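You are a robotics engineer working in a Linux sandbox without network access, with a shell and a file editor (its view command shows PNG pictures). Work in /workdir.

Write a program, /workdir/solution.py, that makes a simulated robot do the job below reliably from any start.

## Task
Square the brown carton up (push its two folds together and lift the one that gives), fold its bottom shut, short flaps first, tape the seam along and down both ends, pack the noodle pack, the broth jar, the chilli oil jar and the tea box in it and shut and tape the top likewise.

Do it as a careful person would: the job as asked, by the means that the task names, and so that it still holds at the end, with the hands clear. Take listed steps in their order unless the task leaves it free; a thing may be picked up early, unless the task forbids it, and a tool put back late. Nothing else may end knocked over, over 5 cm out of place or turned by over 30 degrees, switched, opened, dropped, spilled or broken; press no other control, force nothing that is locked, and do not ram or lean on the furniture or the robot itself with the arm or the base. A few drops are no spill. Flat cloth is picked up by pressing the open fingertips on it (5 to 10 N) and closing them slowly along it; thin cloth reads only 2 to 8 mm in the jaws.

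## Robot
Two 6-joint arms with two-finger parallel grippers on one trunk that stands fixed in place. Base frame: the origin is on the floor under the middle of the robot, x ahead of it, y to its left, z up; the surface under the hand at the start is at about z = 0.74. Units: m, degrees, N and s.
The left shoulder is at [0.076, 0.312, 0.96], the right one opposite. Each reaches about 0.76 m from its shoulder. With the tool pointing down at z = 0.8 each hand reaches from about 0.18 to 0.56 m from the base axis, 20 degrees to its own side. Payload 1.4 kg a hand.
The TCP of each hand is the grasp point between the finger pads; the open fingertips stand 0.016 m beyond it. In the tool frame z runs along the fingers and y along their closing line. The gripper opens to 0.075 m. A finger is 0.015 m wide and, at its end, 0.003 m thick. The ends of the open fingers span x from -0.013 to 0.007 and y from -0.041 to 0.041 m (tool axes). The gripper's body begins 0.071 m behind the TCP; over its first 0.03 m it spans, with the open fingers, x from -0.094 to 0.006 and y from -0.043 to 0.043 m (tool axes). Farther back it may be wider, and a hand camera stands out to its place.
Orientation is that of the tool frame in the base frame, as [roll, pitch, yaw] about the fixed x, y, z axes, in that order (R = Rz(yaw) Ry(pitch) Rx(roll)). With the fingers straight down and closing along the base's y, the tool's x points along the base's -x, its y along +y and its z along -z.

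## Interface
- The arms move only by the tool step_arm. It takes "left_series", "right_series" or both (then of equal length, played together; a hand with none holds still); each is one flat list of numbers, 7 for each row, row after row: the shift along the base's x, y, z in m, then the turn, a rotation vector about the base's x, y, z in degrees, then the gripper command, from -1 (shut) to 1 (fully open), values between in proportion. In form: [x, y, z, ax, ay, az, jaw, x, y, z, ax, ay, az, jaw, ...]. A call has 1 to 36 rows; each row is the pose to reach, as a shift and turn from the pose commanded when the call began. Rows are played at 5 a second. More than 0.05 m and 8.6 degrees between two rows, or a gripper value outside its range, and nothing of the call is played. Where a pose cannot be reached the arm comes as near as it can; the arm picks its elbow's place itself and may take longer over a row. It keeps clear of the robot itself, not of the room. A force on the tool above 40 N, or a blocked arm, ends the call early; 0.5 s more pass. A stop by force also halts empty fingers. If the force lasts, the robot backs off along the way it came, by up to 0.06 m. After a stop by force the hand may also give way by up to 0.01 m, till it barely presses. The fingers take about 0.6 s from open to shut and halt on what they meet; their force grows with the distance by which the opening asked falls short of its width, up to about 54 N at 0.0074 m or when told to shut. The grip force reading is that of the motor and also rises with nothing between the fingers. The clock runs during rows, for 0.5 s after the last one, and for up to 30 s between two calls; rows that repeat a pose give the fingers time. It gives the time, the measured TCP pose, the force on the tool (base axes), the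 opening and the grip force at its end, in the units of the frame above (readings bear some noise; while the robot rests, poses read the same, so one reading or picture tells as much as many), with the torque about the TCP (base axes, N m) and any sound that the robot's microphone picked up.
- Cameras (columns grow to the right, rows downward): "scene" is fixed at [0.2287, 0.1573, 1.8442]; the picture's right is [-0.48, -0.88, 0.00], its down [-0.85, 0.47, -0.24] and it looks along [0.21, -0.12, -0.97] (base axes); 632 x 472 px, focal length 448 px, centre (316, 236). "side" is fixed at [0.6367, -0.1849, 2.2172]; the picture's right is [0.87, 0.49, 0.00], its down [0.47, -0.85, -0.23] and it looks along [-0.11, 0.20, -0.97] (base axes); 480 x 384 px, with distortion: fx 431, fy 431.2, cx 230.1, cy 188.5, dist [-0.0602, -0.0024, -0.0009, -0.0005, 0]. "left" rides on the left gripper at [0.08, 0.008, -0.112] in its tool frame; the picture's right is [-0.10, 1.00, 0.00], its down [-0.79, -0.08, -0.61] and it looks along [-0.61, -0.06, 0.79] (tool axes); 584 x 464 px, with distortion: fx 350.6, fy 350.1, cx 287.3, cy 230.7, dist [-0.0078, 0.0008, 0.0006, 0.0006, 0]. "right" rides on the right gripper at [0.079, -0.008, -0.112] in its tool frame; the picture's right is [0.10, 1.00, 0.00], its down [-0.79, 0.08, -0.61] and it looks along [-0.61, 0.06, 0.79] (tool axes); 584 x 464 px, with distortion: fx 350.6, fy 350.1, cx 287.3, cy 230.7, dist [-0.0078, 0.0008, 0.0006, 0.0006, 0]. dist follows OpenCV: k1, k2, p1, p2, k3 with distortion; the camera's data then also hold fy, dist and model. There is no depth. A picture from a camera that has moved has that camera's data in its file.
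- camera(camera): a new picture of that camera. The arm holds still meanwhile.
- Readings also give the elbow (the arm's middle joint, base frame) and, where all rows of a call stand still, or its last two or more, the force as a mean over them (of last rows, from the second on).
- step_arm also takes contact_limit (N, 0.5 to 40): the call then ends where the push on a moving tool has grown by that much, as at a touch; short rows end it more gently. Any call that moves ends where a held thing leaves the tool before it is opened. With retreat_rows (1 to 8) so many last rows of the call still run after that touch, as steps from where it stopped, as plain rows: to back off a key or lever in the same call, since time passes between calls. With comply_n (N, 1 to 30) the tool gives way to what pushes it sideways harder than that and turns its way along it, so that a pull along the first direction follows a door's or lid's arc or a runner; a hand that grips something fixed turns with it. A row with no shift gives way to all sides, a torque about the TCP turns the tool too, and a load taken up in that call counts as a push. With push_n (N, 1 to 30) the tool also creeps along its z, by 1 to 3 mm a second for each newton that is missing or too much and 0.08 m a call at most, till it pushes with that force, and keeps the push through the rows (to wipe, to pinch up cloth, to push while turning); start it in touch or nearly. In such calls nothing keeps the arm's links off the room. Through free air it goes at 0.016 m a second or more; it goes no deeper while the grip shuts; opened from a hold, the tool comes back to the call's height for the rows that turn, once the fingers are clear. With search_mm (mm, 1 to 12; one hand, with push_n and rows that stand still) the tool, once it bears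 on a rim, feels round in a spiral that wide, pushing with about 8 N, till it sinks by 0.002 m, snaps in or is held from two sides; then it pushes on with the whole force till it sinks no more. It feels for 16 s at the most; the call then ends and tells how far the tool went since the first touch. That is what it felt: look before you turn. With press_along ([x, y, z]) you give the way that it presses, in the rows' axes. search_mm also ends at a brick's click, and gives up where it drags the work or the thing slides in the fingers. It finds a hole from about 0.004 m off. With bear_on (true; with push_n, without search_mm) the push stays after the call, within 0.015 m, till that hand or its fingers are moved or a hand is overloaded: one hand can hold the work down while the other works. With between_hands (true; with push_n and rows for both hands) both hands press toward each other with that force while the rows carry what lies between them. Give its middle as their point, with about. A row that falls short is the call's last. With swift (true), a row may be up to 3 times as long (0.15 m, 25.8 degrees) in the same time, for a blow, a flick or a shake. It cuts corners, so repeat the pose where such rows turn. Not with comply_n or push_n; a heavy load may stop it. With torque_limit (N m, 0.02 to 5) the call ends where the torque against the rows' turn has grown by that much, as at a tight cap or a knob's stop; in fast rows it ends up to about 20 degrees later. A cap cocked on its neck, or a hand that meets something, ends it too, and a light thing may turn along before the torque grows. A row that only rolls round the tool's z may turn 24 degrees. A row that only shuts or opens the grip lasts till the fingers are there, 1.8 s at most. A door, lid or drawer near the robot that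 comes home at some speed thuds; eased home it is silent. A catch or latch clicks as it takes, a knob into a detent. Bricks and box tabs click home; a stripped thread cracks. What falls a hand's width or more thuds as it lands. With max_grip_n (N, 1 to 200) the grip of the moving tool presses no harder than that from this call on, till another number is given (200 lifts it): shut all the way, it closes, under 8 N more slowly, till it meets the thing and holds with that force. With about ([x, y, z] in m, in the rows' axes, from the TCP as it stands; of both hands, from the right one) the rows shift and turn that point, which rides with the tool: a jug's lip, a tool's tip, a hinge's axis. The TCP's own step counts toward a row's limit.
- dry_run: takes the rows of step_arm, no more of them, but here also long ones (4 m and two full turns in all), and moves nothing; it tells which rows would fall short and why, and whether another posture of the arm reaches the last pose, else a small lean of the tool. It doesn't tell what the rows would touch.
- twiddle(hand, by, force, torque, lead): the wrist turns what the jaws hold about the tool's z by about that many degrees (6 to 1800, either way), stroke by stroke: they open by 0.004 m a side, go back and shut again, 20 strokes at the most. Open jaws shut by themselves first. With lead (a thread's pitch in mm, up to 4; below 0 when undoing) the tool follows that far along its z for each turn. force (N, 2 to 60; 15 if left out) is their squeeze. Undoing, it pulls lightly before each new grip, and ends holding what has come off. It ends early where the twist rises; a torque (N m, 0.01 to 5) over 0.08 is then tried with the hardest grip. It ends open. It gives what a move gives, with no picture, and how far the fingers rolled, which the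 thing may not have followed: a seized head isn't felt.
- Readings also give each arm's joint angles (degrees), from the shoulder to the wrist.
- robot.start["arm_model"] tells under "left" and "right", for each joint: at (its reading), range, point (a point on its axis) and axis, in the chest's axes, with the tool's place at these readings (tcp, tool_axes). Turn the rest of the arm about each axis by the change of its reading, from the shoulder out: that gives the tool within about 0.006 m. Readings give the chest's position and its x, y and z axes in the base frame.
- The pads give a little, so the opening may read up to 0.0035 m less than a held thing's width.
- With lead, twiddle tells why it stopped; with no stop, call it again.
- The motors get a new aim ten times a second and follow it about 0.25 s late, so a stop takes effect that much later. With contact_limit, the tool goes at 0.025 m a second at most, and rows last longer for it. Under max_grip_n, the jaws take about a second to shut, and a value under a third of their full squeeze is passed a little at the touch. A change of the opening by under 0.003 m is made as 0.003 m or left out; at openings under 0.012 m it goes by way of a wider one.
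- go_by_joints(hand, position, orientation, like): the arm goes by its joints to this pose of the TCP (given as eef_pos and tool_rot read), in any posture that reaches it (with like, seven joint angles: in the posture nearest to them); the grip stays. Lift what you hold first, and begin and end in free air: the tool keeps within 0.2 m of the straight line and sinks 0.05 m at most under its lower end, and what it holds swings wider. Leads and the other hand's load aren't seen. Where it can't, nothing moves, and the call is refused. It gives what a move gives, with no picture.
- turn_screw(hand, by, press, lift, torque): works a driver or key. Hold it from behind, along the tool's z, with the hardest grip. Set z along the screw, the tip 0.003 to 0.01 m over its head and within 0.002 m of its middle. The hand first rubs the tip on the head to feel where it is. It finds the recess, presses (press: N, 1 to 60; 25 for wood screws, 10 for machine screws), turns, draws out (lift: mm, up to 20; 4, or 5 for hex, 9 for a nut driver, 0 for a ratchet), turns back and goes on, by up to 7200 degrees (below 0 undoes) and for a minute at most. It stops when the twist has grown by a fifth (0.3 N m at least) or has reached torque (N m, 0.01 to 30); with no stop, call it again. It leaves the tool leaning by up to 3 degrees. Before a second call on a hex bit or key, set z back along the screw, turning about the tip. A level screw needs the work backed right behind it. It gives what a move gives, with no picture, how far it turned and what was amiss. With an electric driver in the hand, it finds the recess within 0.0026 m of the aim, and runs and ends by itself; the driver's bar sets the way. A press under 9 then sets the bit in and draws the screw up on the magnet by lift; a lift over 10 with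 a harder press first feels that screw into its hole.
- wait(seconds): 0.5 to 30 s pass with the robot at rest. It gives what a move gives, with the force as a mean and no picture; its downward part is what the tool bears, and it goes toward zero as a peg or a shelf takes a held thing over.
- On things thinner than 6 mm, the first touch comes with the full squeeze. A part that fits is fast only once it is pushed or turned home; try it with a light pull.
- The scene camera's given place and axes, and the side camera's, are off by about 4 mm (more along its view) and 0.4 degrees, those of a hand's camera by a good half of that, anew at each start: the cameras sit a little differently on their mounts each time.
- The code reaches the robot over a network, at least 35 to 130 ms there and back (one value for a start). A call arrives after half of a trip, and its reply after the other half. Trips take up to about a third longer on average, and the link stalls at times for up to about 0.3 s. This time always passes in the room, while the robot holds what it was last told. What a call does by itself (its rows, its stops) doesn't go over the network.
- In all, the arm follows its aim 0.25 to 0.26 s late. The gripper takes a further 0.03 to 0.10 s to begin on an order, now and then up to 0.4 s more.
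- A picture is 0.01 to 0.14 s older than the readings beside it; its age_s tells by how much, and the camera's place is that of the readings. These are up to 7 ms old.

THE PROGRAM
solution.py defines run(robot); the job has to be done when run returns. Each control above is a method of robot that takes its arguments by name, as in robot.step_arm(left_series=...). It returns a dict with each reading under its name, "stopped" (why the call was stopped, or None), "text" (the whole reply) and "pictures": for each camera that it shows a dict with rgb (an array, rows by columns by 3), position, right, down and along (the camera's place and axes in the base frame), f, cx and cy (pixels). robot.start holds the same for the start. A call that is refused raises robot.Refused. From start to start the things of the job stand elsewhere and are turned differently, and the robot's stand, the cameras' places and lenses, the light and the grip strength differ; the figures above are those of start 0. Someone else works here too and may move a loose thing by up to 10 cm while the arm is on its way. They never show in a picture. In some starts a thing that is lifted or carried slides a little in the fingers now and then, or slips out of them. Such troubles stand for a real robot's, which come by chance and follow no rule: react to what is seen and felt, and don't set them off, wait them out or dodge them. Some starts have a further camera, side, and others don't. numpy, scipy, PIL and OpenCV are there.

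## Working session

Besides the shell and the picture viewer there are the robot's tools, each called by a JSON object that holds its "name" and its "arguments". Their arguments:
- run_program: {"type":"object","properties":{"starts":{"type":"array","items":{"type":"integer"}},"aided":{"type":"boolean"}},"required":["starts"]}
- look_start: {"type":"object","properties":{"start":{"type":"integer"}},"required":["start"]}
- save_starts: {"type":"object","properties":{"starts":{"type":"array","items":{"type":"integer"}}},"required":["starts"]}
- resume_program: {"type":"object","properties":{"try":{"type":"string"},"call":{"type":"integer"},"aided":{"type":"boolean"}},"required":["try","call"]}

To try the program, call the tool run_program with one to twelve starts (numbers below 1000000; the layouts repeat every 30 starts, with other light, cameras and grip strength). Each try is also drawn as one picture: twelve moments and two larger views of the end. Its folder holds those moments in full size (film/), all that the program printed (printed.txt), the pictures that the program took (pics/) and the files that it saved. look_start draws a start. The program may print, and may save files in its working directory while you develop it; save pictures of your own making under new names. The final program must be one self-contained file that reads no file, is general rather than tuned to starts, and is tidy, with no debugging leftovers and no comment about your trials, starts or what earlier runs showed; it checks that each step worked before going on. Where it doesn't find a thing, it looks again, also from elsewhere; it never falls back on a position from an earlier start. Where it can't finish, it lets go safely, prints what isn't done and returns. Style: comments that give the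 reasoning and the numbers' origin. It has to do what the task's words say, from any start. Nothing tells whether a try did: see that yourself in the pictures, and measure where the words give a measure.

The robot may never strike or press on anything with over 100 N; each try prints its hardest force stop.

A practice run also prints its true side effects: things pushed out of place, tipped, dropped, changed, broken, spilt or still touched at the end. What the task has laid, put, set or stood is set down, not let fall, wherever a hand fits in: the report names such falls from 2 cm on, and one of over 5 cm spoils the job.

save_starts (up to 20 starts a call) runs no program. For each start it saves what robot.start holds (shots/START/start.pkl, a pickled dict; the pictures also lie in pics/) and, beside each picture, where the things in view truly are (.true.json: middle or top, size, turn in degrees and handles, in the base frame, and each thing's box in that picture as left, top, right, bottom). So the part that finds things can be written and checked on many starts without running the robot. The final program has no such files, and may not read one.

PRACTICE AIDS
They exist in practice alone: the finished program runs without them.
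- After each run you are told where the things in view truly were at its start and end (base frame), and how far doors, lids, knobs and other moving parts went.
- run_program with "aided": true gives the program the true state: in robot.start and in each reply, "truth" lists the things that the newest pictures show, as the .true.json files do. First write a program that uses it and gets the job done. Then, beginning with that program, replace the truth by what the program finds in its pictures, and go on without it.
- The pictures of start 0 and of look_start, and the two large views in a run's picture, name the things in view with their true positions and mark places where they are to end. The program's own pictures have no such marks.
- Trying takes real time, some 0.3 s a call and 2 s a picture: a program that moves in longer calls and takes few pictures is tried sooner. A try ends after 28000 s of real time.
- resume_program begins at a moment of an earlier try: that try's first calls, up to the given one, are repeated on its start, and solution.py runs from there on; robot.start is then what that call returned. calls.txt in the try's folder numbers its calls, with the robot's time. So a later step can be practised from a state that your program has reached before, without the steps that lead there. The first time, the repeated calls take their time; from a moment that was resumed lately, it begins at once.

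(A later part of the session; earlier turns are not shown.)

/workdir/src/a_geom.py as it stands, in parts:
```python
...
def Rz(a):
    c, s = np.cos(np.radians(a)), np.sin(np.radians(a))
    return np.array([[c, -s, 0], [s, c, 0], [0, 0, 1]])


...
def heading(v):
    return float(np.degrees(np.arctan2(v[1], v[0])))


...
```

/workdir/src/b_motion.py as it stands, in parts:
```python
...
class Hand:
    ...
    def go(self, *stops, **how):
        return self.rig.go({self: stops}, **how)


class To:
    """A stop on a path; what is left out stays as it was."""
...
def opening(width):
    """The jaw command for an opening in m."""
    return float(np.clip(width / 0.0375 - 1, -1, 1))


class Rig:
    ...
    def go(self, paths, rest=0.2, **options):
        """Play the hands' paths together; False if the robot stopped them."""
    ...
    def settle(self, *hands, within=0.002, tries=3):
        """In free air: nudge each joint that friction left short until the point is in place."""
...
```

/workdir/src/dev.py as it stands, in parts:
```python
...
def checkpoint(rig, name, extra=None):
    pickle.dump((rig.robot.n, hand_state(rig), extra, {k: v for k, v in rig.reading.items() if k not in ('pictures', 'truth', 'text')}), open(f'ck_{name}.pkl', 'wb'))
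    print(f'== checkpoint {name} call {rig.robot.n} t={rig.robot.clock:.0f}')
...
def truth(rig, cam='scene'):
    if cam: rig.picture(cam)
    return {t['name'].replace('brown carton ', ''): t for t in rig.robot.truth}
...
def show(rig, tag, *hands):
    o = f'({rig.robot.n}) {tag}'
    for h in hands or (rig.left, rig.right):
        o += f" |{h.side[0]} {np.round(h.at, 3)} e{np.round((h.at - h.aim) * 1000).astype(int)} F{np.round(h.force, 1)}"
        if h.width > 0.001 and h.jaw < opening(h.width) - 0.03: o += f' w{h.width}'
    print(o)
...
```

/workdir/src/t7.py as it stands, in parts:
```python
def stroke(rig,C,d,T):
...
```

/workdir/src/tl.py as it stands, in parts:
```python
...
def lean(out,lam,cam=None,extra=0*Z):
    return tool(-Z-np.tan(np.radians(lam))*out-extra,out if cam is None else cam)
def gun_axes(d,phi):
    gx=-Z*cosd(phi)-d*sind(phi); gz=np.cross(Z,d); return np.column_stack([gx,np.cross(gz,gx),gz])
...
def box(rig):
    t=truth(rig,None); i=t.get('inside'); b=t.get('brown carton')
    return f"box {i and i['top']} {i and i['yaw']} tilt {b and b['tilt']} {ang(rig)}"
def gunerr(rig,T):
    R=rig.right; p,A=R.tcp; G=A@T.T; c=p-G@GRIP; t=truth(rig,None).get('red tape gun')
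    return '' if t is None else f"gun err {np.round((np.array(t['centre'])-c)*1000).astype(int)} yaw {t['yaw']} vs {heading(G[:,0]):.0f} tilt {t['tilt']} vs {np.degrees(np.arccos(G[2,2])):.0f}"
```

```bash
cd /workdir && cat src/dev.py src/tl.py mk; cat dev/stub.py
```

```text
# ---- development only
import pickle, sys, os
np.set_printoptions(precision=4, suppress=True, linewidth=200)
QUIET=['sound', 'heard', 'microphone', 'out of reach']
class Spy:
    """Logs every call; counts calls so that checkpoints can be resumed."""
    def __init__(s, robot, n0=0):
        s._r = robot; s.start = robot.start; s.Refused = robot.Refused; s.n = n0; s.log = []; s.truth = robot.start.get('truth', []); s.clock = 0
    def __getattr__(s, name):
        f = getattr(s._r, name)
        def call(**k):
            r = f(**k); s.n += 1; s.truth = r.get('truth', []); s.clock = r.get('clock', s.clock)
            if r['stopped']: print(f'  ({s.n}) STOP', r['stopped'][:150])
            for line in r['text'].split('\n'):
                if any(w in line for w in QUIET): print(f'  ({s.n})', line.replace('approached as far as the arm can','')[:170])
            e = {a: b for a, b in r.items() if a not in ('pictures',)}
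            if name == 'camera':
                p = r['pictures'][k['camera']]
                cv2.imwrite(f"c{s.n:04d}_{k['camera']}.jpg", p['rgb'][:, :, ::-1], [1, 97])
                e['cam'] = {a: b for a, b in p.items() if a != 'rgb'}
            s.log.append((s.n, name, k, e))
            return r
        return call
    def dump(s):
        pickle.dump(s.log, open('log.pkl', 'wb'))
def hand_state(rig):
    return {h.side: {k: v for k, v in h.__dict__.items() if k != 'rig'} for h in (rig.left, rig.right)}
def checkpoint(rig, name, extra=None):
    pickle.dump((rig.robot.n, hand_state(rig), extra, {k: v for k, v in rig.reading.items() if k not in ('pictures', 'truth', 'text')}), open(f'ck_{name}.pkl', 'wb'))
    print(f'== checkpoint {name} call {rig.robot.n} t={rig.robot.clock:.0f}')
def begin(robot):
    ck = pickle.loads(bytes.fromhex(RESUME)) if 'RESUME' in globals() else None
    spy = Spy(robot, ck[0] if ck else 0)
    if ck and len(ck) > 3: spy.start = {**ck[3], **spy.start}
    rig = Rig(spy)
    if ck:
        for h in (rig.left, rig.right): h.__dict__.update(ck[1][h.side])
    return rig, (ck[2] if ck else None)
def truth(rig, cam='scene'):
    if cam: rig.picture(cam)
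    return {t['name'].replace('brown carton ', ''): t for t in rig.robot.truth}
def angles(t):
    return ' '.join(f"{''.join(w[0] for w in k.split())}={v['now']:.0f}" for k, v in sorted(t.items()) if 'now' in v) + ' | ' + \
        ' '.join(f"{k[:6]}:{v.get('centre', v.get('top'))},{v.get('yaw')},{v.get('tilt')}" for k, v in t.items() if k in ('inside', 'brown carton'))
def show(rig, tag, *hands):
    o = f'({rig.robot.n}) {tag}'
    for h in hands or (rig.left, rig.right):
        o += f" |{h.side[0]} {np.round(h.at, 3)} e{np.round((h.at - h.aim) * 1000).astype(int)} F{np.round(h.force, 1)}"
        if h.width > 0.001 and h.jaw < opening(h.width) - 0.03: o += f' w{h.width}'
    print(o)
def run(robot):
    rig, extra = begin(robot)
    try: main(rig, extra)
    except Exception as e:
        import traceback; print(''.join(traceback.format_exception(e)[-4:])[-700:])
    finally: rig.robot.dump(); slacks()
def wall(rig):
    t=truth(rig,None)
    for k,v in t.items():
        if 'wall' in k: return round(180-v['now'],1) if 'back' in k else v['now']
def frame(rig):
    i=truth(rig,None)['inside']; u=Rz(i['yaw'])@X; v=np.cross(Z,u); return np.array(i['top'])*[1,1,0]+0.039*v,u,v
def lookat(side,eye,target,near=None):
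    """tool pose (TCP) whose camera is at eye and sees target in the upper middle; best slack"""
    cam=vec(.08,.008*SIDE[side],-.112); ax=unit(vec(-.61*.6,0,.79)); best=None
    a=unit(target-eye); F0=tool(ax,X)
    for r in range(0,360,10):
        F=tool(a,turn(r*a)@np.cross(a,vec(.01,1,.02))); Rt=F@F0.T; p=eye-Rt@cam; s=slack(side,p,Rt)
        if best is None or s>best[0]: best=(s,p,Rt)
    return best
KNOWN={}
def T_(rig,cam=None):
    KNOWN.update(truth(rig,cam)); return KNOWN
def st(rig,tag='',cam=None):
    t=truth(rig,cam); KNOWN.update(t)
    o=' '.join(f"{''.join(w[0] for w in k.split())}={v['now']:.0f}" for k,v in sorted(t.items()) if 'now' in v and (abs(v['now'])>2.5) and k not in('back wall',))
    w=[v for k,v in t.items() if k in('left wall','right wall')]
    ax=np.array(w[0]['axis']) if w else None
    P={k[0]:np.array(v['pivot']) for k,v in t.items() if k.endswith('bottom flap') or k.endswith('top flap') and False}
    print(f"   {tag} {o} | up {ax} "+' '.join(f'{k}{np.round(p,3)}' for k,p in sorted(P.items())))
def boxpose(rig,end='bottom'):
    """centre of the hinge rectangle at the given end (z = long flaps' hinge), and direction right wall -> left wall"""
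    t=truth(rig,None); P={k.split()[0]:np.array(v['pivot']) for k,v in t.items() if k.endswith(end+' flap')}
    A={k.split()[0]:np.array(v['axis']) for k,v in t.items() if k.endswith(end+' flap')}
    if 'left' in P and 'right' in P: C=(P['left']+P['right'])/2+.004*Z; a=unit((P['left']-P['right'])*[1,1,0])
    else:
        C=(P['front']+P['back'])/2; a=unit(A['front']*[1,1,0]); a=a*np.sign(a[1])
    return C,a

SLACK=[]
_j=Hand.joints
def _joints(self,p,R):
    SLACK.append((round(slack(self.side,p-R@self.point,R)),self.side[0],self.rig.robot.n)); return _j(self,p,R)
Hand.joints=_joints
def slacks(lim=12):
    o={}
    for s,h,n in SLACK:
        if s<lim: o[(n,h)]=min(s,o.get((n,h),99))
    print('slack',' '.join(f'{n}{h}:{s}' for (n,h),s in o.items()))
ROLLER=vec(.141,-.05,0); GRIP=vec(-.05,-.0174,.004)
def lean(out,lam,cam=None,extra=0*Z):
    return tool(-Z-np.tan(np.radians(lam))*out-extra,out if cam is None else cam)
def gun_axes(d,phi):
    gx=-Z*cosd(phi)-d*sind(phi); gz=np.cross(Z,d); return np.column_stack([gx,np.cross(gz,gx),gz])
def gun(rig):
    g=T_(rig)['red tape gun']; return np.array(g['centre']),g['yaw'],g['tilt']
def ang(rig):
    t=truth(rig,None); return ' '.join(f"{''.join(w[0] for w in k.split())}={v['now']:.0f}" for k,v in sorted(t.items()) if 'now' in v and ('bottom' in k and 'left' not in k and 'right' not in k))
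def box(rig):
    t=truth(rig,None); i=t.get('inside'); b=t.get('brown carton')
    return f"box {i and i['top']} {i and i['yaw']} tilt {b and b['tilt']} {ang(rig)}"
def gunerr(rig,T):
    R=rig.right; p,A=R.tcp; G=A@T.T; c=p-G@GRIP; t=truth(rig,None).get('red tape gun')
    return '' if t is None else f"gun err {np.round((np.array(t['centre'])-c)*1000).astype(int)} yaw {t['yaw']} vs {heading(G[:,0]):.0f} tilt {t['tilt']} vs {np.degrees(np.arccos(G[2,2])):.0f}"
#!/usr/bin/env python3
# mk experiment.py [run_prefix checkpoint]  -> solution.py (library + dev helpers + experiment)
import sys,glob,pickle
parts=sorted(glob.glob('/workdir/src/[a-z]_*.py'))+['/workdir/src/dev.py']+['/workdir/src/'+f for f in sys.argv[1].split(',')]
s=''.join(open(f).read() for f in parts)
if len(sys.argv)>2:
    d=glob.glob(f'/workdir/runs/{sys.argv[2]}*')[0]; b=open(f'{d}/ck_{sys.argv[3]}.pkl','rb').read()
    s+=f'\nRESUME="{b.hex()}"\n# FROM {d} {pickle.loads(b)[0]}\n'; print('resume',d.split('/')[-1],pickle.loads(b)[0])
compile(s,'solution.py','exec'); open('/workdir/solution.py','w').write(s)
# kinematic stand-in for the robot: checks rows and reach offline
import sys,pickle,runpy,copy,numpy as np
from scipy.spatial.transform import Rotation as Rot
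class Robot:
    class Refused(Exception): pass
    def __init__(s,st):
        s.start=pickle.load(open(f'/workdir/shots/{st}/start.pkl','rb')); s.d=copy.deepcopy(s.start)
        import re,glob
        m=re.search(r'# FROM (\S+) (\d+)',open('/workdir/solution.py').read())
        if m:
            T={}
            for n,name,k,e in pickle.load(open(m[1]+'/log.pkl','rb')):
                if n<=int(m[2]):
                    s.d.update({a:b for a,b in e.items() if a not in('cam','truth')}); T.update({t['name']:t for t in e.get('truth',[])})
            s.d['truth']=list(T.values()); s.d['stopped']=None; s.d['text']=''
        else:
            import json
            s.d['truth']=list({t['name']:t for f in glob.glob(f'/workdir/shots/{st}/pics/*.true.json') for t in json.load(open(f))['things']}.values())
        s.start=copy.deepcopy(s.d)
    def step_arm(s,left_series=None,right_series=None,**k):
        for h,a in(('left',left_series),('right',right_series)):
            if a is None: continue
            a=np.array(a).reshape(-1,7); assert len(a)<=36
            z=np.vstack([np.zeros(7),a])
            assert np.linalg.norm(np.diff(z[:,:3],axis=0),axis=1).max()<=0.05,'step'
            r=Rot.from_rotvec(z[:,3:6],degrees=True)
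            assert np.degrees((r[1:]*r[:-1].inv()).magnitude()).max()<=8.6,'turn'
            s.d[h+'_eef_pos']=list(np.array(s.d[h+'_eef_pos'])+a[-1,:3])
            s.d[h+'_tool_rot']=list((r[-1]*Rot.from_euler('xyz',s.d[h+'_tool_rot'],degrees=True)).as_euler('xyz',degrees=True))
            s.d[h+'_width']=(a[-1,6]+1)*0.0375
        return dict(s.d)
    def camera(s,camera): return dict(s.d)
    def wait(s,seconds): return dict(s.d)
if __name__=='__main__':
    import os; os.makedirs('/tmp/stub',exist_ok=True); os.chdir('/tmp/stub')
    runpy.run_path('/workdir/solution.py')['run'](Robot(int(sys.argv[1]) if len(sys.argv)>1 else 0))
```

```bash
cd /workdir && for f in x1 x2 x3 x4 r1 r2 r4; do echo "#### $f"; cat src/$f.py; done
```

```text
#### x1
def main(rig, extra):
    L,R=rig.left,rig.right
    c=vec(0.494,0.032,0); u=Rz(-79)@X; mid=c+0.07*u
    T=Ry(-20)@DOWN
    rig.go({L:[To(mid-.12*u+.79*Z,T,jaw=-1)],R:[To(mid+.12*u+.79*Z,T,jaw=-1)]}); show(rig,'over')
    rig.go({L:[To(mid-.12*u+.752*Z,push=-7*Z,speed=.06)],R:[To(mid+.12*u+.752*Z,push=-7*Z,speed=.06)]}); show(rig,'press')
    mid=vec(.42,0,.752); u=-Y
    rig.go({L:[To(mid-.12*u,push=-7*Z-3*X,speed=.05)],R:[To(mid+.12*u,push=-7*Z-3*X,speed=.05)]}); show(rig,'drag')
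    rig.go({h:[To(h.at,push=0*Z),To(h.at+.05*Z)] for h in (L,R)}); show(rig,'up')
    t=truth(rig); print(angles(t))
    i=t['inside']; u=Rz(i['yaw'])@X; v=np.cross(Z,u); c=np.array(i['top'])*[1,1,0]+0.039*v
    RL=tool(0.6*u+0.2*v-0.77*Z,-v); RR=tool(-0.6*u+0.2*v-0.77*Z,-v)
    f1=c-0.11*u; f2=c+0.25*u
    rig.go({L:[To(f1-.02*u+.78*Z,RL)],R:[To(f2+.02*u+.78*Z,RR)]}); rig.settle(L,R); show(rig,'out')
    rig.go({L:[To(f1-.02*u+.74*Z,push=-3*Z,speed=.05)],R:[To(f2+.02*u+.74*Z,push=-3*Z,speed=.05)]}); show(rig,'down')
    zl,zr=L.at[2],R.at[2]
    rig.go({L:[To(f1+zl*Z,push=-2*Z+6*u,speed=.03)],R:[To(f2+zr*Z,push=-1*Z-6*u,speed=.03)]}); show(rig,'push')
    checkpoint(rig,'push',(c,u,v,zl,zr))
    for a in (15,30,50,70,90):
        R.go(To(c+(0.11+0.14*cosd(a))*u+(zr+.13*sind(a))*Z,push=-(6-a/30)*u+1*Z,speed=.05)); show(rig,f'a{a}')
        print(angles(truth(rig)))
    checkpoint(rig,'up',(c,u,v,zl,zr))
    rig.picture('right'); rig.picture('left')
    rig.go({h:[To(h.at,push=0*Z),To(h.at+.01*Z+s*.07*u,speed=.03)] for h,s in ((L,-1),(R,1))}); show(rig,'rel')
    print(angles(truth(rig))); rig.robot.wait(seconds=10); print(angles(truth(rig)))
#### x2
def wall(rig):
    t=truth(rig,None)
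    for k,v in t.items():
        if 'wall' in k: return round(180-v['now'],1) if 'back' in k else v['now']
def frame(rig):
    i=truth(rig,None)['inside']; u=Rz(i['yaw'])@X; v=np.cross(Z,u); return np.array(i['top'])*[1,1,0]+0.039*v,u,v
def main(rig, extra):
    L,R=rig.left,rig.right
    truth(rig)
    for name,tilt,cam,dl,dr,lift in (('side50',50,0,0,.004,.012),('side50',50,0,0,.007,.012),('side50',50,0,0,0,.012),('side28',28,0,0,.003,.012),('flat0',0,1,0,0,.012),('flat20',20,1,0,.002,.012)):
        rig.go({h:[To(h.at,push=0*Z),To(h.at+s*.015*Y),To((h.at+s*.015*Y)*[1,1,0]+.79*Z)] for h,s in ((L,1),(R,-1))})
        c,u,v=frame(rig); f1=c-0.11*u; f2=c+0.25*u
        RL=tool(sind(tilt)*u+0.1*v-cosd(tilt)*Z,u if cam else -v); RR=tool(-sind(tilt)*u+0.1*v-cosd(tilt)*Z,-u if cam else -v)
        rig.go({L:[To(f1-.025*u+.77*Z,RL)],R:[To(f2+.025*u+.77*Z,RR)]}); rig.settle(L,R)
        rig.go({L:[To(f1-.025*u+.738*Z,push=-2*Z,speed=.04)],R:[To(f2+.025*u+.738*Z,push=-2*Z,speed=.04)]})
        zl,zr=L.at[2]+dl,R.at[2]+dr
        rig.go({L:[To(f1-.02*u+zl*Z,push=0*Z)],R:[To(f2+.02*u+zr*Z,push=0*Z)]}); rig.settle(L,R,within=.001)
        rig.go({L:[To(f1+zl*Z,push=4*u-Z,speed=.03)],R:[To(f2+zr*Z,push=-4*u,speed=.03)]},rest=.6)
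        o=[np.round([L.at[2]-zl+dl,R.at[2]-zr+dr],4)]
        pl,pr=L.at,R.at
        if cam==0 and dr==.004: rig.picture('left'); rig.picture('right'); truth(rig)
        for F in (12,22,31):
            rig.go({L:[To(pl,push=F*u-Z,speed=.03)],R:[To(pr+lift*Z,push=-F*u,speed=.03)]},rest=2); o.append(wall(rig))
            if o[-1]>5: break
        show(rig,f'{name} {o}')
        if o[-1]>5: break
    checkpoint(rig,'give',(c,u,v,zl,zr))
#### x3
def main(rig, extra):
    L,R=rig.left,rig.right
    c,u,v,zl,zr=extra
    truth(rig)
    pl=L.at
    for a in (20,40,60,80,95):
        rig.go({R:[To(c+(0.11+0.14*cosd(a))*u+(zr+.135*sind(a))*Z,push=-(6 if a<30 else 3)*u,speed=.05)],L:[To(pl,push=(6 if a<30 else 3)*u-2*Z)]}); show(rig,f'a{a}')
        print(angles(truth(rig,None)))
    checkpoint(rig,'up',(c,u,v,zl,zr))
    rig.picture('right'); rig.picture('left'); truth(rig)
    rig.go({h:[To(h.at,push=0*Z),To(h.at+.01*Z+s*.07*u,speed=.03)] for h,s in ((L,-1),(R,1))}); show(rig,'rel')
    print(angles(truth(rig))); rig.robot.wait(seconds=20); print(angles(truth(rig,None)))
    checkpoint(rig,'rel',(c,u,v,zl,zr))
#### x4
def main(rig, extra):
    L,R=rig.left,rig.right
    c,u,v,zl,zr=extra
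    truth(rig)
    arc=lambda a,r=.135:c+(0.11+r*cosd(a))*u+(zr+r*sind(a))*Z
    def back(a0):
        R.go(*[To(arc(a),push=0*Z,speed=.06) for a in np.arange(a0-10,35,-10)],rest=1); print('  back ->',wall(rig))
    def forth(a1):
        R.go(*[To(arc(a),push=-1*u,speed=.06) for a in np.arange(45,a1+1,10)],rest=.4); show(rig,f'forth {a1} {wall(rig)}',R)
    back(95); forth(95); rig.robot.wait(seconds=30); back(95)
    forth(115); back(115)
    forth(125); back(125)
    forth(135); back(135)
    print(angles(truth(rig)))
    checkpoint(rig,'rel',(c,u,v,zl,zr))
#### r1
def clasp(h,rho,yaw=0,tau=55):
    dn=Ry(rho)@-Z
    return Rz(yaw)@tool(-sind(tau)*SIDE[h.side]*Y+cosd(tau)*dn,-dn)
def roll(rig,c0,c1,yaw=0,F=5):
    H=(rig.left,rig.right); A=Rz(yaw); out={h:SIDE[h.side]*Y for h in H}
    rig.go({h:[To(c0+A@out[h]*.17+.1*Z,clasp(h,-60,yaw),jaw=opening(.06),by_joints=True),To(c0+A@out[h]*.135)] for h in H}); rig.settle(*H)
    rig.go({h:[To(c0+A@out[h]*.113,speed=.03),To(push=-F*A@out[h])] for h in H},rest=.6); show(rig,'clasp'); truth(rig)
    for k,z in ((0,.89),(.5,.895),(1,.88)):
        c=c0+(c1-c0)*k; c[2]=z
        rig.go({h:[To(c+out[h]*.113,clasp(h,-60+90*k),push=-F*out[h],speed=.08,spin=20)] for h in H}); show(rig,f'k{k}'); print(angles(truth(rig,None)))
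    rig.go({h:[To(c1+out[h]*.113,speed=.04)] for h in H},rest=.4); show(rig,'down'); print(angles(truth(rig)))
    rig.go({h:[To(push=0*Z),To(c1+out[h]*.15,speed=.04),To(c1+out[h]*.2+.05*Z,clasp(h,0))] for h in H})
def main(rig, extra):
    c=vec(.467,.031,0)
    roll(rig,c+.812*Z,vec(.37,0,.852))
    print(angles(truth(rig))); rig.picture('side'); rig.picture('left')
    for k,t in truth(rig,None).items():
        if 'flap' in k or 'carton' in k or 'wall' in k: print(k,t.get('centre'),t.get('pivot'),t.get('axis'))
    checkpoint(rig,'stood')
#### r2
def pinch(pitch,eta=35):
    f=Ry(-pitch)@-Z
    return tool(cosd(eta)*f+sind(eta)*Y,-Y)
def main(rig, extra):
    L,R=rig.left,rig.right
    t=T_(rig,'scene'); hg=np.array(t['back bottom flap']['pivot'])
    p=hg+vec(-.05,-.02,.015); R.point=TCP
    L.go(To(vec(.3,.35,.95),Ry(-20)@DOWN,by_joints=True,jaw=-1))
    Rp=pinch(65)
    R.go(To(vec(.33,-.25,.97),Ry(-20)@DOWN,by_joints=True,jaw=1),To(p-.06*Rp[:,2],Rp,by_joints=True)); rig.settle(R); R.go(To(p,speed=.05)); rig.settle(R); show(rig,'at',R)
    R.go(To(jaw=-1),rest=1.2,max_grip_n=20); show(rig,'pinched',R); st(rig,'','scene')
    for pitch,x,z in ((45,.39,.96),(20,.41,.985),(0,.43,.975),(-3,.43,.95)):
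        R.go(To(vec(x,-.07,z),pinch(pitch),speed=.08)); show(rig,f'p{pitch}',R); st(rig)
    R.go(To(vec(.43,-.07,.945),pinch(-3),push=-2*Z,speed=.03),rest=.6); show(rig,'down',R); st(rig,'','scene')
    checkpoint(rig,'stood')
#### r4
def folder(h,yaw=0,lam=25):
    s=SIDE[h.side]; return Rz(yaw)@tool(-cosd(lam)*Z-s*sind(lam)*Y,s*Y)
def main(rig, extra):
    L,R=rig.left,rig.right; H=(L,R)
    T_(rig,'scene'); L.point=TIP
    L.go(To(vec(.315,.2,.95),folder(L),by_joints=True),To(vec(.315,.19,.885)),To(vec(.315,.088,.885),speed=.05),To(vec(.315,.16,.885),speed=.05)); st(rig,'sq')
    R.go(To(push=0*Z),To(jaw=opening(.04),time=.8),To(R.aim-.06*R.R[:,2],speed=.06)); st(rig,'free','scene'); R.point=TIP
    t=KNOWN; pl,pr=np.array(t['left bottom flap']['pivot']),np.array(t['right bottom flap']['pivot']); C=(pl+pr)/2; a=unit((pl-pr)*[1,1,0]); yaw=heading(a)-90; print(C,yaw)
    arc=lambda h,th,r=.047:C+SIDE[h.side]*a*(.112-r*sind(th)+.005*cosd(th))+Z*(r*cosd(th)+.005*sind(th))
    nrm=lambda h,th:-SIDE[h.side]*a*cosd(th)-Z*sind(th)
    rig.go({h:[To(arc(h,0)+SIDE[h.side]*a*.04+.04*Z,folder(h,yaw),jaw=opening(.04)),To(arc(h,0)+SIDE[h.side]*a*.015)] for h in H}); rig.settle(*H)
    checkpoint(rig,'ready',(C,a,yaw))
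    for th in (0,30,60,90,112,135):
        rig.go({h:[To(arc(h,th),push=1.5*nrm(h,th),speed=.04)] for h in H},rest=.4); show(rig,f'th{th}'); st(rig)
    rig.picture('left'); rig.picture('scene')
    rig.go({h:[To(arc(h,th),push=0*Z,speed=.05) for th in (112,90,60)]+[To(arc(h,60)+.08*Z+SIDE[h.side]*a*.1)] for h in H},rest=1); st(rig,'rel','scene')
    checkpoint(rig,'short',(C,a,yaw))
```

```bash
cd /workdir && for f in r9 r10 t3 t6 t7; do echo "#### $f"; cat src/$f.py; done; cat dev/m.py dev/z.py dev/g.py
```

```text
#### r9
def lean(out,lam,cam=None,extra=0*Z):
    return tool(-Z-np.tan(np.radians(lam))*out-extra,out if cam is None else cam)
def fold(rig,C,n,half,ori,until,F,hold):
    L,R=H=rig.left,rig.right; sg=lambda h:SIDE[h.side]
    arc=lambda h,th,r=.056:C+sg(h)*n*(half-r*sind(th)+.005*cosd(th))+Z*(r*cosd(th)+.005*sind(th))
    nrm=lambda h,th:-sg(h)*n*cosd(th)-Z*sind(th)
    now=0
    for i in range(14):
        th=min(now+18,until)
        rig.go({h:[To(arc(h,th),ori(h,th),push=F*nrm(h,th),speed=.04)] for h in H},rest=.2)
        a,b=half-(L.at-R.at)@n/2,(L.at[2]+R.at[2])/2-C[2]; r=np.hypot(a,b)
        now=np.degrees(np.arctan2(a,b)+np.arctan(.005/r))
        if half<.1: show(rig,f'th{th:.0f} F{F:.1f} now{now:.0f} r{r:.3f} {ang(rig)}')
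        F=np.clip(np.mean([h.force@nrm(h,now) for h in H])+.5,1,12)
        if now>until-5 or r<.035: break
    rig.robot.wait(seconds=hold); print(ang(rig))
    rig.go({h:[To(arc(h,t),ori(h,t),push=0*Z,speed=.05) for t in np.linspace(th-15,th*.4,4)]+[To(arc(h,th*.4)+.03*Z+sg(h)*n*.09)] for h in H},rest=.6); st(rig,'rel','scene')
def ang(rig):
    t=truth(rig,None); return ' '.join(f"{''.join(w[0] for w in k.split())}={v['now']:.0f}" for k,v in sorted(t.items()) if 'now' in v and ('bottom' in k))
def main(rig, extra):
    L,R=rig.left,rig.right; H=(L,R); C,a,yaw=extra; T_(rig,'scene'); sg=lambda h:SIDE[h.side]
    fold(rig,C,a,.112,lambda h,th:lean(sg(h)*a,50-th/4.5),140,3,10)
    C,a=boxpose(rig); R.point=TCP; C1=vec(.40,.02,C[2])
    grab=lambda c,b:(c-np.cross(b,Z)*.072+.05*Z,lean(-b,0))
    L.go(To(vec(.38,.30,1.0)))
    p,Rp=grab(C,a); R.go(To(p+.05*Z,Rp,jaw=opening(.05)),To(p,speed=.06),To(jaw=-1,time=1.2),max_grip_n=20)
    st_=[(C+(C1-C)*k,Rz(k*(145-heading(a)))@a) for k in (.33,.66,1)]; b=st_[-1][1]
    R.go(*[To(*grab(c,b),spin=20) for c,b in st_]); rig.settle(R)
    R.go(To(jaw=opening(.04),time=.8),To(R.aim+.045*Z,speed=.06)); R.point=TIP
    st(rig,'','scene'); C,d=boxpose(rig)
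    if norm(C-C1)>.04: C,d=C1,b
    n=np.cross(d,Z); print(C,heading(d))
    ori=lambda h,th:lean(n,45-th/9,d,.5*d) if h is L else lean(-n,55-th/4)
    rig.go({h:[To(C+sg(h)*n*.13+.07*Z,ori(h,0),jaw=-1 if h is L else opening(.04)),To(C+sg(h)*n*.115+.056*Z),To(C+sg(h)*n*.09+.056*Z)] for h in H}); rig.settle(*H)
    checkpoint(rig,'long0',(C,d,n))
    fold(rig,C,n,.072,ori,92,4.5,8)
    checkpoint(rig,'long',(C,d,n))
#### r10
def lean(out,lam,cam=None,extra=0*Z):
    return tool(-Z-np.tan(np.radians(lam))*out-extra,out if cam is None else cam)
def fold(rig,C,n,half,ori,until,F,hold):
    L,R=H=rig.left,rig.right; sg=lambda h:SIDE[h.side]
    arc=lambda h,th,r=.056:C+sg(h)*n*(half-r*sind(th)+.005*cosd(th))+Z*(r*cosd(th)+.005*sind(th))
    nrm=lambda h,th:-sg(h)*n*cosd(th)-Z*sind(th)
    now=0; push={h:F*nrm(h,10) for h in H}
    for i in range(16):
        th=min(now+14,until)
        rig.go({h:[To(arc(h,th),ori(h,th),push=push[h],speed=.04)] for h in H},rest=.2)
        a,b=half-(L.at-R.at)@n/2,(L.at[2]+R.at[2])/2-C[2]; r=np.hypot(a,b)
        last,now=now,np.degrees(np.arctan2(a,b)+np.arctan(.005/r))
        if half<.1: show(rig,f'th{th:.0f} now{now:.0f} r{r:.3f} {ang(rig)}')
        for h in H:
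            f=turn(10*np.cross(nrm(h,0),-Z))@h.force; push[h]=f*min(1,14/norm(f))
        if now>until-5 or r<.035: break
    rig.robot.wait(seconds=hold); print(ang(rig)); rig.picture('scene'); checkpoint(rig,'held')
    rig.go({h:[To(arc(h,t),ori(h,t),push=0*Z,speed=.05) for t in np.linspace(th-15,th*.4,4)]+[To(arc(h,th*.4)+.03*Z+sg(h)*n*.09)] for h in H},rest=.6); st(rig,'rel','scene')
def ang(rig):
    t=truth(rig,None); return ' '.join(f"{''.join(w[0] for w in k.split())}={v['now']:.0f}" for k,v in sorted(t.items()) if 'now' in v and ('bottom' in k))
def main(rig, extra):
    L,R=rig.left,rig.right; H=(L,R); C,d,n=extra; T_(rig,'scene'); sg=lambda h:SIDE[h.side]
    ori=lambda h,th:lean(n,35-th/9,d,.8*d) if h is L else lean(-n,55-th/4)
    rig.go({h:[To(C+sg(h)*n*.11+.056*Z,ori(h,0)),To(C+sg(h)*n*.082+.056*Z)] for h in H}); rig.settle(*H)
    fold(rig,C,n,.072,ori,92,6,8)
    checkpoint(rig,'long',(C,d,n))
#### t3
def main(rig, extra):
    L,R=rig.left,rig.right
    KNOWN['red tape gun']=dict(centre=[.588,-.437,.769],yaw=-8,tilt=0); T_(rig,'scene'); C,d=boxpose(rig); n=np.cross(d,Z); c,yaw,_=gun(rig); G=Rz(yaw)
    T=tool(vec(sind(10),0,-cosd(10)),-X); R.point=TCP
    p=c+G@GRIP
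    R.go(To(vec(.3,-.3,.98),Ry(-20)@DOWN,by_joints=True,jaw=1),To(p+.08*Z,G@T)); rig.settle(R); R.go(To(p,speed=.08)); rig.settle(R); R.go(To(jaw=-1),rest=1,max_grip_n=200)
    R.load=(4.3,T.T@(vec(.012,-.005,.005)-GRIP))
    G2=Rz(-95); p2=vec(.40,-.40,p[2])
    R.go(To(p+.05*Z,speed=.08),To(p2+.05*Z,G2@T),To(p2,speed=.05)); R.load=(0,TCP); R.go(To(jaw=1),rest=.8); R.go(To(p2+.1*Z))
    KNOWN['red tape gun']=dict(centre=p2-G2@GRIP,yaw=-95,tilt=-1); T_(rig,'right'); c,yaw,tl=gun(rig); print(c,yaw,tl); G=Rz(yaw)
    T=tool(vec(sind(15),0,-cosd(15)),X); p=c+G@GRIP
    R.go(To(p+.1*Z,G@T,by_joints=True,spin=60)); rig.settle(R); R.go(To(p,speed=.08)); rig.settle(R); R.go(To(jaw=-1),rest=1)
    R.load=(4.3,T.T@(vec(.012,-.005,.005)-GRIP)); R.go(To(p+.15*Z,speed=.08))
    R.point=T.T@(ROLLER-GRIP)
    R.go(To(C-.19*d+.02*Z,gun_axes(d,0)@T,by_joints=True),To(C-.16*d-.05*Z)); rig.settle(R); show(rig,'gun',R); truth(rig); print(gunerr(rig,T))
    checkpoint(rig,'gun',(C,d,T))
    RL=lean(d,40); A=C+.03*d
    L.go(To(A+.075*Z,RL,jaw=opening(.05))); rig.settle(L)
    L.go(To(A+.035*Z,speed=.05),To(A+.004*Z,push=-12*Z,jaw=opening(.03),speed=.04),rest=.6); show(rig,'hold',L); print(box(rig))
    L.go(To(A+.004*Z,push=-16*Z),rest=.6); show(rig,'hold',L); print(box(rig))
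    rig.picture('left'); rig.picture('right'); truth(rig); checkpoint(rig,'hold',(C,d,T))
#### t6
def main(rig, extra):
    L,R=rig.left,rig.right; C,d,T=extra; n=np.cross(d,Z)
    R.go(To(R.aim-.085*d+.04*Z))
    A=C*[1,1,0]+.82*Z
    L.go(To(A+.16*d+.14*Z,lean(d,40),jaw=1),To(A+.15*d),To(A+.02*d,speed=.04),To(A+.06*d),To(A+.07*d+.16*Z))
    T_(rig,'scene'); C,d=boxpose(rig); n=np.cross(d,Z); print(C,heading(d))
    R.go(To(C-.15*d-.05*Z,gun_axes(d,3)@T)); rig.settle(R)
    A=C+.03*d
    L.go(To(A+.075*Z,lean(d,40),jaw=opening(.05))); rig.settle(L)
    L.go(To(A+.035*Z,speed=.05),To(A+.004*Z,push=-16*Z,jaw=opening(.03),speed=.04),rest=.6); show(rig,'hold',L); 
    truth(rig); print(box(rig),gunerr(rig,T)); checkpoint(rig,'hold',(C,d,T))
    stroke(rig,C,d,T)
#### t7
def stroke(rig,C,d,T):
    L,R=rig.left,rig.right; n=np.cross(d,Z); ez=.007
    P=lambda s,z:C+s*d+z*Z
    def rep(tag,full=False):
        a=R.at-C; f=R.force; t=rig.reading['text']; print(f"{tag} {a@d*1e3:.0f},{a@n*1e3:.0f},{a[2]*1e3:.0f} F{f@d:.0f},{f@n:.0f},{f[2]:.0f}",'R'*t.count(' rip'),'SNAP'*('snap' in t),*((box(rig),gunerr(rig,T)[7:22]) if full else ()),end='\n' if full else '| ')
    def roll(p,normal,F,phi=None,speed=.03):
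        f=R.force; f=f-(f@normal)*normal; f*=min(1,4/norm(f))
        return R.go(To(p+normal*((R.at-p)@normal),None if phi is None else gun_axes(d,phi)@T,push=F*normal+f,speed=speed,spin=20),rest=.2)
    R.go(To(P(-.127,-.055+ez),speed=.03),To(push=8*d),rest=.6); rep('wall',1)
    for z in (-.04,-.028,-.016,-.004): roll(P(0,z+ez),d,8); rep('up')
    s0=(R.at-C)@d
    R.go(To(R.at,push=0*Z),To(P(s0,.016+ez),speed=.04),To(P(s0+.016,.018+ez),speed=.04)); rep('hop'); R.go(To(P(s0+.016,.0145+ez),push=-10*Z),rest=.4); rep('land',1)
    for s in np.arange(-.10,-.055,.012): roll(P(s,0),-Z,10); rep('top')
    rig.picture('left'); checkpoint(rig,'half',(C,d,T))
    B=C+.05*n+.0*d; RL=lean(n,40,d,.7*d)
    L.go(To(push=0*Z),To(L.aim+.03*Z,speed=.05),To(B+.03*Z,RL,jaw=-1),To(B+.002*Z,speed=.04),To(push=-18*Z),rest=.6); rep('L',1)
    for s in np.arange(-.04,.105,.018): roll(P(s,0),-Z,10,np.interp(s,(-.06,.09),(3,62))); rep('top')
    rep('',1); rig.picture('scene'); checkpoint(rig,'top',(C,d,T))
    z0=R.at[2]-C[2]
    while s<.15:
        s+=.006; f=R.force@n; R.go(To(P(s,z0),push=-8*Z+d+f*n,speed=.03),rest=.2); rep('edge')
        if R.at[2]-C[2]<z0-.008: break
    s1=(R.at-C)@d; rep('',1)
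    R.go(To(P(s1,z0-.02),push=-3*d-Z,speed=.03),rest=.2); rep('under')
    for z in (-.02,-.032,-.044,-.056,-.068): roll(P(0,z0+z),-d,8); rep('down')
    rep('',1); rig.picture('scene'); checkpoint(rig,'down',(C,d,T))
    for phi in (54,46,38):
        roll(R.at,-d,6,phi); rep(f'phi{phi}')
        if 'snap' in rig.reading['text']: break
    R.go(To(R.at,push=0*Z),To(R.at+.03*d,speed=.03),rest=.4); rep('off',1)
    rig.picture('scene'); rig.picture('left'); checkpoint(rig,'cut',(C,d,T))
QUIET[:]=['out of reach']
#!/usr/bin/env python3
# montage: m.py cols scale files...
import sys,cv2,numpy as np,os
c=int(sys.argv[1]); sc=float(sys.argv[2]); ims=[]
for f in sys.argv[3:]:
    im=cv2.imread(f); 
    W,H=int(632*sc),int(472*sc)
    k=min(W/im.shape[1],H/im.shape[0])
    im=cv2.resize(im,None,fx=k,fy=k,interpolation=cv2.INTER_CUBIC if k>1 else cv2.INTER_AREA)
    o=np.zeros((H,W,3),np.uint8); o[:im.shape[0],:im.shape[1]]=im[:H,:W]
    cv2.putText(o,os.path.basename(f)[:-4],(4,16),0,0.55,(0,255,0),1); ims.append(o)
while len(ims)%c: ims.append(ims[0]*0)
cv2.imwrite('/workdir/dev/img/m.png',np.vstack([np.hstack(ims[i:i+c]) for i in range(0,len(ims),c)]))
#!/usr/bin/env python3
# z.py cols scale  file:x0,y0,x1,y1 ...
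import sys,cv2,numpy as np,os
c=int(sys.argv[1]); sc=float(sys.argv[2]); ims=[]
for a in sys.argv[3:]:
    f,b=a.split(':'); x0,y0,x1,y1=map(int,b.split(','))
    im=cv2.imread(f)[y0:y1,x0:x1]; im=(255*(im/255.)**0.7).astype(np.uint8)
    im=cv2.resize(im,None,fx=sc,fy=sc,interpolation=cv2.INTER_CUBIC)
    cv2.putText(im,os.path.basename(f)[:-4],(4,16),0,0.55,(0,255,0),1); ims.append(im)
H=max(i.shape[0] for i in ims);W=max(i.shape[1] for i in ims)
ims=[np.pad(i,((0,H-i.shape[0]),(0,W-i.shape[1]),(0,0))) for i in ims]
while len(ims)%c: ims.append(ims[0]*0)
cv2.imwrite('/workdir/dev/img/m.png',np.vstack([np.hstack(ims[i:i+c]) for i in range(0,len(ims),c)]))
exec(open('/workdir/src/a_geom.py').read())
np.set_printoptions(precision=3,suppress=True,linewidth=200)
def lean(out,lam,cam=None,extra=0*Z):
    return tool(-Z-np.tan(np.radians(lam))*out-extra,out if cam is None else cam)
def Q(side,tip,R):
    q=ik(side,tip-R@TIP,R); return (round(slack(side,tip-R@TIP,R)),None if q is None else q.round())
```

View /workdir/start0/pics/000_scene.png

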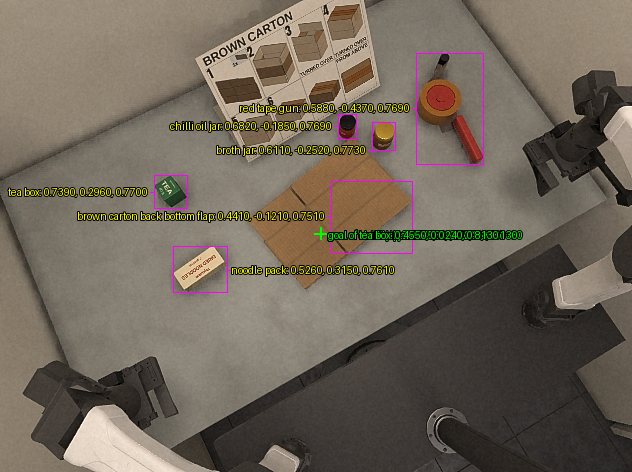

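```bash
cd /workdir && cat runs/036_start0/printed.txt | cut -c1-330 | head -40; echo; cat runs/035_start0/printed.txt | cut -c1-200 | head -50
```

```text
  (161) left hand out of reach, : row 12 (row 12: the arm would meet the robot's body; short by 0.011 m and 0.0 degrees)
[0.385 0.01  0.902] 143.7461622625552
(171) hold |l [0.34  0.043 0.894] e[-21  16 -12] F[  6.2  -4.6 -21. ]
box [0.433, -0.031, 0.896] -39.0 tilt 90 bbf=53 fbf=53 gun err [-4 -6 -7] yaw -52.0 vs -37 tilt 88 vs 90
== checkpoint hold call 172 t=355
wall -178,7,-36 F12,-1,1 R  box [0.433, -0.031, 0.896] -39.0 tilt 90 bbf=53 fbf=53  [  1 -11  -6] 
up -181,-3,-36 F7,1,-0  | up -181,-2,-22 F7,1,-0 R | up -181,-2,-14 F7,1,0  | up -182,-1,1 F8,-0,1 R | hop -189,3,29 F3,-3,1  | land -182,-4,14 F1,1,-9   box [0.428, -0.039, 0.896] -37.0 tilt 90 bbf=56 fbf=53  [-4 -5 -6] yaw
top -177,-3,16 F6,2,-7  | top -167,-3,16 F10,1,-6  | top -162,-5,15 F11,1,-6  | top -159,-6,15 F12,0,-5  | == checkpoint half call 184 t=377
L 1,-82,-43 F2,6,-8  SNAP box [0.375, -0.011, 0.896] -113.0 tilt 90 bbf=83 fbf=43  [-17 -24   7] 
top -6,-38,-80 F-0,3,-7  | top -33,-22,-83 F-0,9,-17  | top -48,-21,-71 F-0,11,-19  | top -30,-29,-70 F2,5,-12  | top -6,-29,-62 F2,5,-15  | top 19,-32,-57 F-1,9,-15  | top 38,-34,-54 F-3,9,-13  | top 91,-1,-90 F2,1,-4  |   (194) right hand out of reach, : row 6 (row 6: the arm would meet the robot's body; short by 0.006 m and 0
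top 98,1,-93 F-0,-1,-4  |  98,1,-93 F-0,-1,-4   box [0.278, 0.038, 0.872] -116.0 tilt 28 bbf=53 fbf=21  [-31 -31   5] 
== checkpoint top call 195 t=400
  (196) right hand out of reach, : row 1 (row 1: the arm would meet the robot's body; short by 0.012 m and 2.0 degrees)
edge 98,1,-93 F-0,-1,-4  |   (197) right hand out of reach, : row 1 (row 1: the arm would meet the robot's body; short by 0.012 m and 2.0 degrees)
edge 98,1,-93 F-0,-1,-4  |   (198) right hand out of reach, : row 1 (row 1: the arm would meet the robot's body; short by 0.01 m and 1.0 degrees)
edge 98,1,-94 F-0,-1,-4  |   (199) right hand out of reach, : row 1 (row 1: the arm would meet the robot's body; short by 0.011 m and 1.0 degrees)
edge 98,1,-94 F-0,-1,-4  |   (200) right hand out of reach, : row 1 (row 1: the arm would meet the robot's body; short by 0.009 m and 1.0 degrees)
edge 98,1,-94 F-0,-1,-4  |   (201) right hand out of reach, : row 1 (row 1: the arm would meet the robot's body; short by 0.009 m and 1.0 degrees)
edge 98,1,-93 F-0,-1,-4  |   (202) right hand out of reach, : row 1 (row 1: the arm would meet the robot's body; short by 0.009 m and 1.0 degrees)
edge 98,1,-93 F-0,-1,-4  |   (203) right hand out of reach, : row 1 (row 1: the arm would meet the robot's body; short by 0.009 m and 1.0 degrees)
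edge 98,1,-93 F-0,-1,-4  |  98,1,-93 F-0,-1,-4   box [0.278, 0.038, 0.872] -116.0 tilt 28 bbf=53 fbf=21  [-31 -31   6] 
  (204) right hand out of reach, : row 1 (row 1: the arm would meet the robot's body; short by 0.008 m and 1.0 degrees)
under 97,1,-93 F-0,-1,-4  | down 54,-33,-88 F-7,3,-5  | down 48,-14,-142 F-6,1,0  | down 39,-12,-140 F-6,0,1  |   (208) right hand out of reach, : row 3 (row 3: the arm would meet the robot's body; short by 0.005 m and 0.0 degrees)
down 34,-11,-139 F-0,-1,-4  |   (209) right hand out of reach, : row 1 (row 1: the arm would meet the robot's body; short by 0.011 m and 2.0 degrees)
down 34,-11,-139 F-0,-1,-4  |  34,-11,-139 F-0,-1,-4   box [0.305, -0.015, 0.813] -89.0 tilt 0 bbf=54 fbf=21  [-35 -25   0] 
== checkpoint down call 210 t=415
phi54 -34,-67,-140 F6,-3,5  | phi46 -112,-117,-108 F9,-5,10  | phi38 -206,-131,-29 F12,-7,8  | off -204,-132,-10 F6,-2,2   box [0.34, -0.022, 0.813] -90.0 tilt 0 bbf=53 fbf=21  [-38 -27   2] 
== checkpoint cut call 216 t=427
slack 212r:8

(168) wall s-0.131 l0.000 z-0.052 F[ 5.7 -0.2  0.9] box [0.384, 0.014, 0.896] -36.0 tilt 90 bbf=89 fbf=90  [-3 -7 -7] yaw
  (169) heard: rip
(169) up s-0.132 l0.001 z-0.032 F[ 5.  -0.6  1.8] box [0.384, 0.014, 0.896] -36.0 tilt 90 bbf=89 fbf=90  [-4 -6 -7] yaw
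  (170) heard: rip
(170) up s-0.132 l0.001 z-0.011 F[ 4.6 -0.6  1.6] box [0.384, 0.014, 0.896] -36.0 tilt 90 bbf=89 fbf=90  [-4 -6 -7] yaw
(171) corner s-0.133 l0.004 z-0.002 F[2.9 0.6 1.5] box [0.384, 0.014, 0.896] -36.0 tilt 90 bbf=89 fbf=90  [-5 -5 -7] yaw
(172) corner s-0.128 l0.010 z0.014 F[ 2.7  0.9 -0.1] box [0.384, 0.014, 0.896] -36.0 tilt 90 bbf=89 fbf=90  [-4 -5 -7] yaw
(173) corner s-0.096 l0.004 z0.018 F[ 1.1  1.9 -0.2] box [0.384, 0.013, 0.896] -36.0 tilt 90 bbf=89 fbf=90  [-5 -4 -6] yaw
(174) over s-0.067 l-0.004 z0.016 F[ 0.5 -0.3 -2.9] box [0.384, 0.013, 0.896] -36.0 tilt 90 bbf=89 fbf=90  [-5 -5 -5] yaw
(175) top s-0.068 l-0.005 z0.015 F[-0.1  0.5 -6.7] box [0.384, 0.013, 0.896] -36.0 tilt 90 bbf=89 fbf=91  [-6 -4 -4] yaw
(176) top s-0.063 l-0.003 z0.017 F[ 0.6  1.6 -7.3] box [0.384, 0.014, 0.896] -36.0 tilt 90 bbf=90 fbf=91  [-5 -5 -6] yaw
== checkpoint half call 177 t=360
(178) hold |l [0.411 0.05  0.907] e[-3 -1  3] F[  1.1  -1.3 -17.1]
(178) L s-0.062 l-0.002 z0.017 F[-0.1  2.  -7.3] box [0.384, 0.013, 0.896] -36.0 tilt 90 bbf=90 fbf=90  [-5 -4 -6] yaw
  (179) heard: snap, rip
(179) top s-0.029 l0.006 z0.022 F[-0.1  0.4 -5.6] box [0.384, 0.013, 0.896] -36.0 tilt 90 bbf=90 fbf=90  [-5 -5 -8] yaw
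  (180) heard: rip
(180) top s0.003 l0.002 z0.024 F[ 0.1 -0.3 -6.3] box [0.384, 0.013, 0.896] -36.0 tilt 90 bbf=90 fbf=90  [-3 -5 -9] yaw
  (181) heard: rip
(181) top s0.029 l-0.002 z0.024 F[-0.3 -0.1 -6.2] box [0.384, 0.013, 0.896] -36.0 tilt 90 bbf=90 fbf=90  [  0  -5 -10] 
(182) top s0.052 l-0.006 z0.024 F[ 0.4 -1.3 -5.8] box [0.384, 0.013, 0.896] -36.0 tilt 90 bbf=90 fbf=90  [  2  -5 -10] 
(183) top s0.080 l-0.012 z0.024 F[ 0.5  0.3 -5.7] box [0.384, 0.013, 0.896] -36.0 tilt 90 bbf=90 fbf=90  [  3  -4 -11] 
== checkpoint top call 184 t=376
  (185) heard: snap, rip
(185) edge s0.098 l-0.004 z0.024 F[ 0.9  1.4 -6.3] box [0.384, 0.013, 0.896] -36.0 tilt 90 bbf=90 fbf=90  [  4  -5 -10] 
  (186) right hand out of reach, : row 2 (row 2: the arm would meet the robot's body; short by 0.006 m and 0.0 degrees)
(186) edge s0.099 l-0.003 z0.024 F[-0.3 -0.7 -4.4] box [0.384, 0.013, 0.896] -36.0 tilt 90 bbf=90 fbf=90  [  3  -5 -10] 
  (187) right hand out of reach, : row 1 (row 1: the arm would meet the robot's body; short by 0.012 m and 2.0 degrees)
(187) edge s0.099 l-0.002 z0.024 F[-0.3 -0.7 -4.4] box [0.384, 0.013, 0.896] -36.0 tilt 90 bbf=90 fbf=90  [  3  -5 -10] 
  (188) right hand out of reach, : row 1 (row 1: the arm would meet the robot's body; short by 0.011 m and 2.0 degrees)
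(188) edge s0.100 l-0.002 z0.024 F[-0.3 -0.7 -4.4] box [0.384, 0.013, 0.896] -36.0 tilt 90 bbf=90 fbf=90  [  4  -5 -10] 
  (189) right hand out of reach, : row 1 (row 1: the arm would meet the robot's body; short by 0.011 m and 1.0 degrees)
(189) edge s0.100 l-0.002 z0.024 F[-0.3 -0.7 -4.4] box [0.384, 0.013, 0.896] -36.0 tilt 90 bbf=90 fbf=90  [  4  -5 -11] 
  (190) right hand out of reach, : row 1 (row 1: the arm would meet the robot's body; short by 0.011 m and 1.0 degrees)
(190) edge s0.100 l-0.002 z0.024 F[-0.3 -0.7 -4.4] box [0.384, 0.013, 0.896] -36.0 tilt 90 bbf=90 fbf=90  [  4  -5 -10] 
  (191) right hand out of reach, : row 1 (row 1: the arm would meet the robot's body; short by 0.01 m and 1.0 degrees)
(191) edge s0.100 l-0.002 z0.024 F[-0.3 -0.7 -4.4] box [0.384, 0.013, 0.896] -36.0 tilt 90 bbf=90 fbf=90  [  4  -5 -11] 
  (192) right hand out of reach, : row 1 (row 1: the arm would meet the robot's body; short by 0.011 m and 1.0 degrees)
(192) edge s0.100 l-0.002 z0.024 F[-0.3 -0.7 -4.4] box [0.384, 0.013, 0.896] -36.0 tilt 90 bbf=90 fbf=90  [  4  -5 -11] 
  (193) right hand out of reach, : row 1 (row 1: the arm would meet the robot's body; short by 0.011 m and 1.0 degrees)
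(193) edge s0.100 l-0.002 z0.024 F[-0.3 -0.7 -4.4] box [0.384, 0.013, 0.896] -36.0 tilt 90 bbf=90 fbf=90  [  3  -5 -11] 
  (194) heard: rip
(194) under s0.099 l0.006 z0.022 F[-2.  -2.6 -5.7] box [0.384, 0.013, 0.896] -36.0 tilt 90 bbf=90 fbf=90  [ 1 -3 -9] yaw
  (195) heard: rip
(195) down s0.073 l-0.014 z0.018 F[-4.  -2.2 -8.8] box [0.384, 0.013, 0.896] -36.0 tilt 90 bbf=90 fbf=90  [ 2 -3 -7] yaw
(196) down s0.037 l-0.021 z0.011 F[ -4.8  -0.9 -12. ] box [0.384, 0.013, 0.896] -36.0 tilt 90 bbf=90 fbf=90  [ 1 -3 -4] yaw
== checkpoint down call 197 t=390
(198) phi54 s0.023 l-0.026 z0.020 F[-3.3 -0.6 -3.7] box [0.384, 0.013, 0.896] -36.0 tilt 90 bbf=90 fbf=90  [ 0 -3 -8] yaw
(199) phi46 s0.005 l-0.037 z0.023 F[-4.2  2.6 -3.8] box [0.384, 0.013, 0.896] -36.0 tilt 90 bbf=90 fbf=90  [-1 -3 -9] yaw
(200) phi38 s-0.002 l-0.028 z0.026 F[-2.7 -0.3  1. ] box [0.384, 0.013, 0.896] -36.0 tilt 90 bbf=90 fbf=90  [ -2  -3 -11] 
```

```bash
cd /workdir && cat > src/t6.py <<'EOF'
def inside(rig,cam='scene'):
    i=truth(rig,cam).get('inside') or dict(top=[.47,-.03,.896],yaw=-34); d=Rz(i['yaw'])@X; d*=np.sign(d[1])
    return np.array(i['top'])+.006*Z,d
def main(rig, extra):
    L,R=rig.left,rig.right; C,d,T=extra; n=np.cross(d,Z)
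    R.go(To(R.aim-.095*d+.04*Z))
    A=C*[1,1,0]+.868*Z
    L.go(To(A+.15*d+.11*Z,lean(d,15),jaw=1),To(A+.135*d),To(A+.018*d,speed=.04),To(A+.06*d),To(A+.07*d+.13*Z))
    C,d=inside(rig); n=np.cross(d,Z); print(C,heading(d))
    R.go(To(C-.15*d-.05*Z,gun_axes(d,3)@T)); rig.settle(R)
    A=C+.03*d
    L.go(To(A+.075*Z,lean(d,40),jaw=opening(.05))); rig.settle(L)
    L.go(To(A+.035*Z,speed=.05),To(A+.004*Z,push=-16*Z,jaw=opening(.03),speed=.04),rest=.6); show(rig,'hold',L); 
    truth(rig); print(box(rig),gunerr(rig,T)); checkpoint(rig,'hold',(C,d,T))
    stroke(rig,C,d,T)
EOF
./mk tl.py,t6.py,t7.py 033 gun && python3 dev/stub.py | tail -1
```

```text
resume 033_start0 159
slack 177r:-90 184r:11 187r:-8 188r:-16 189r:-13 190r:-21 191r:-7
```

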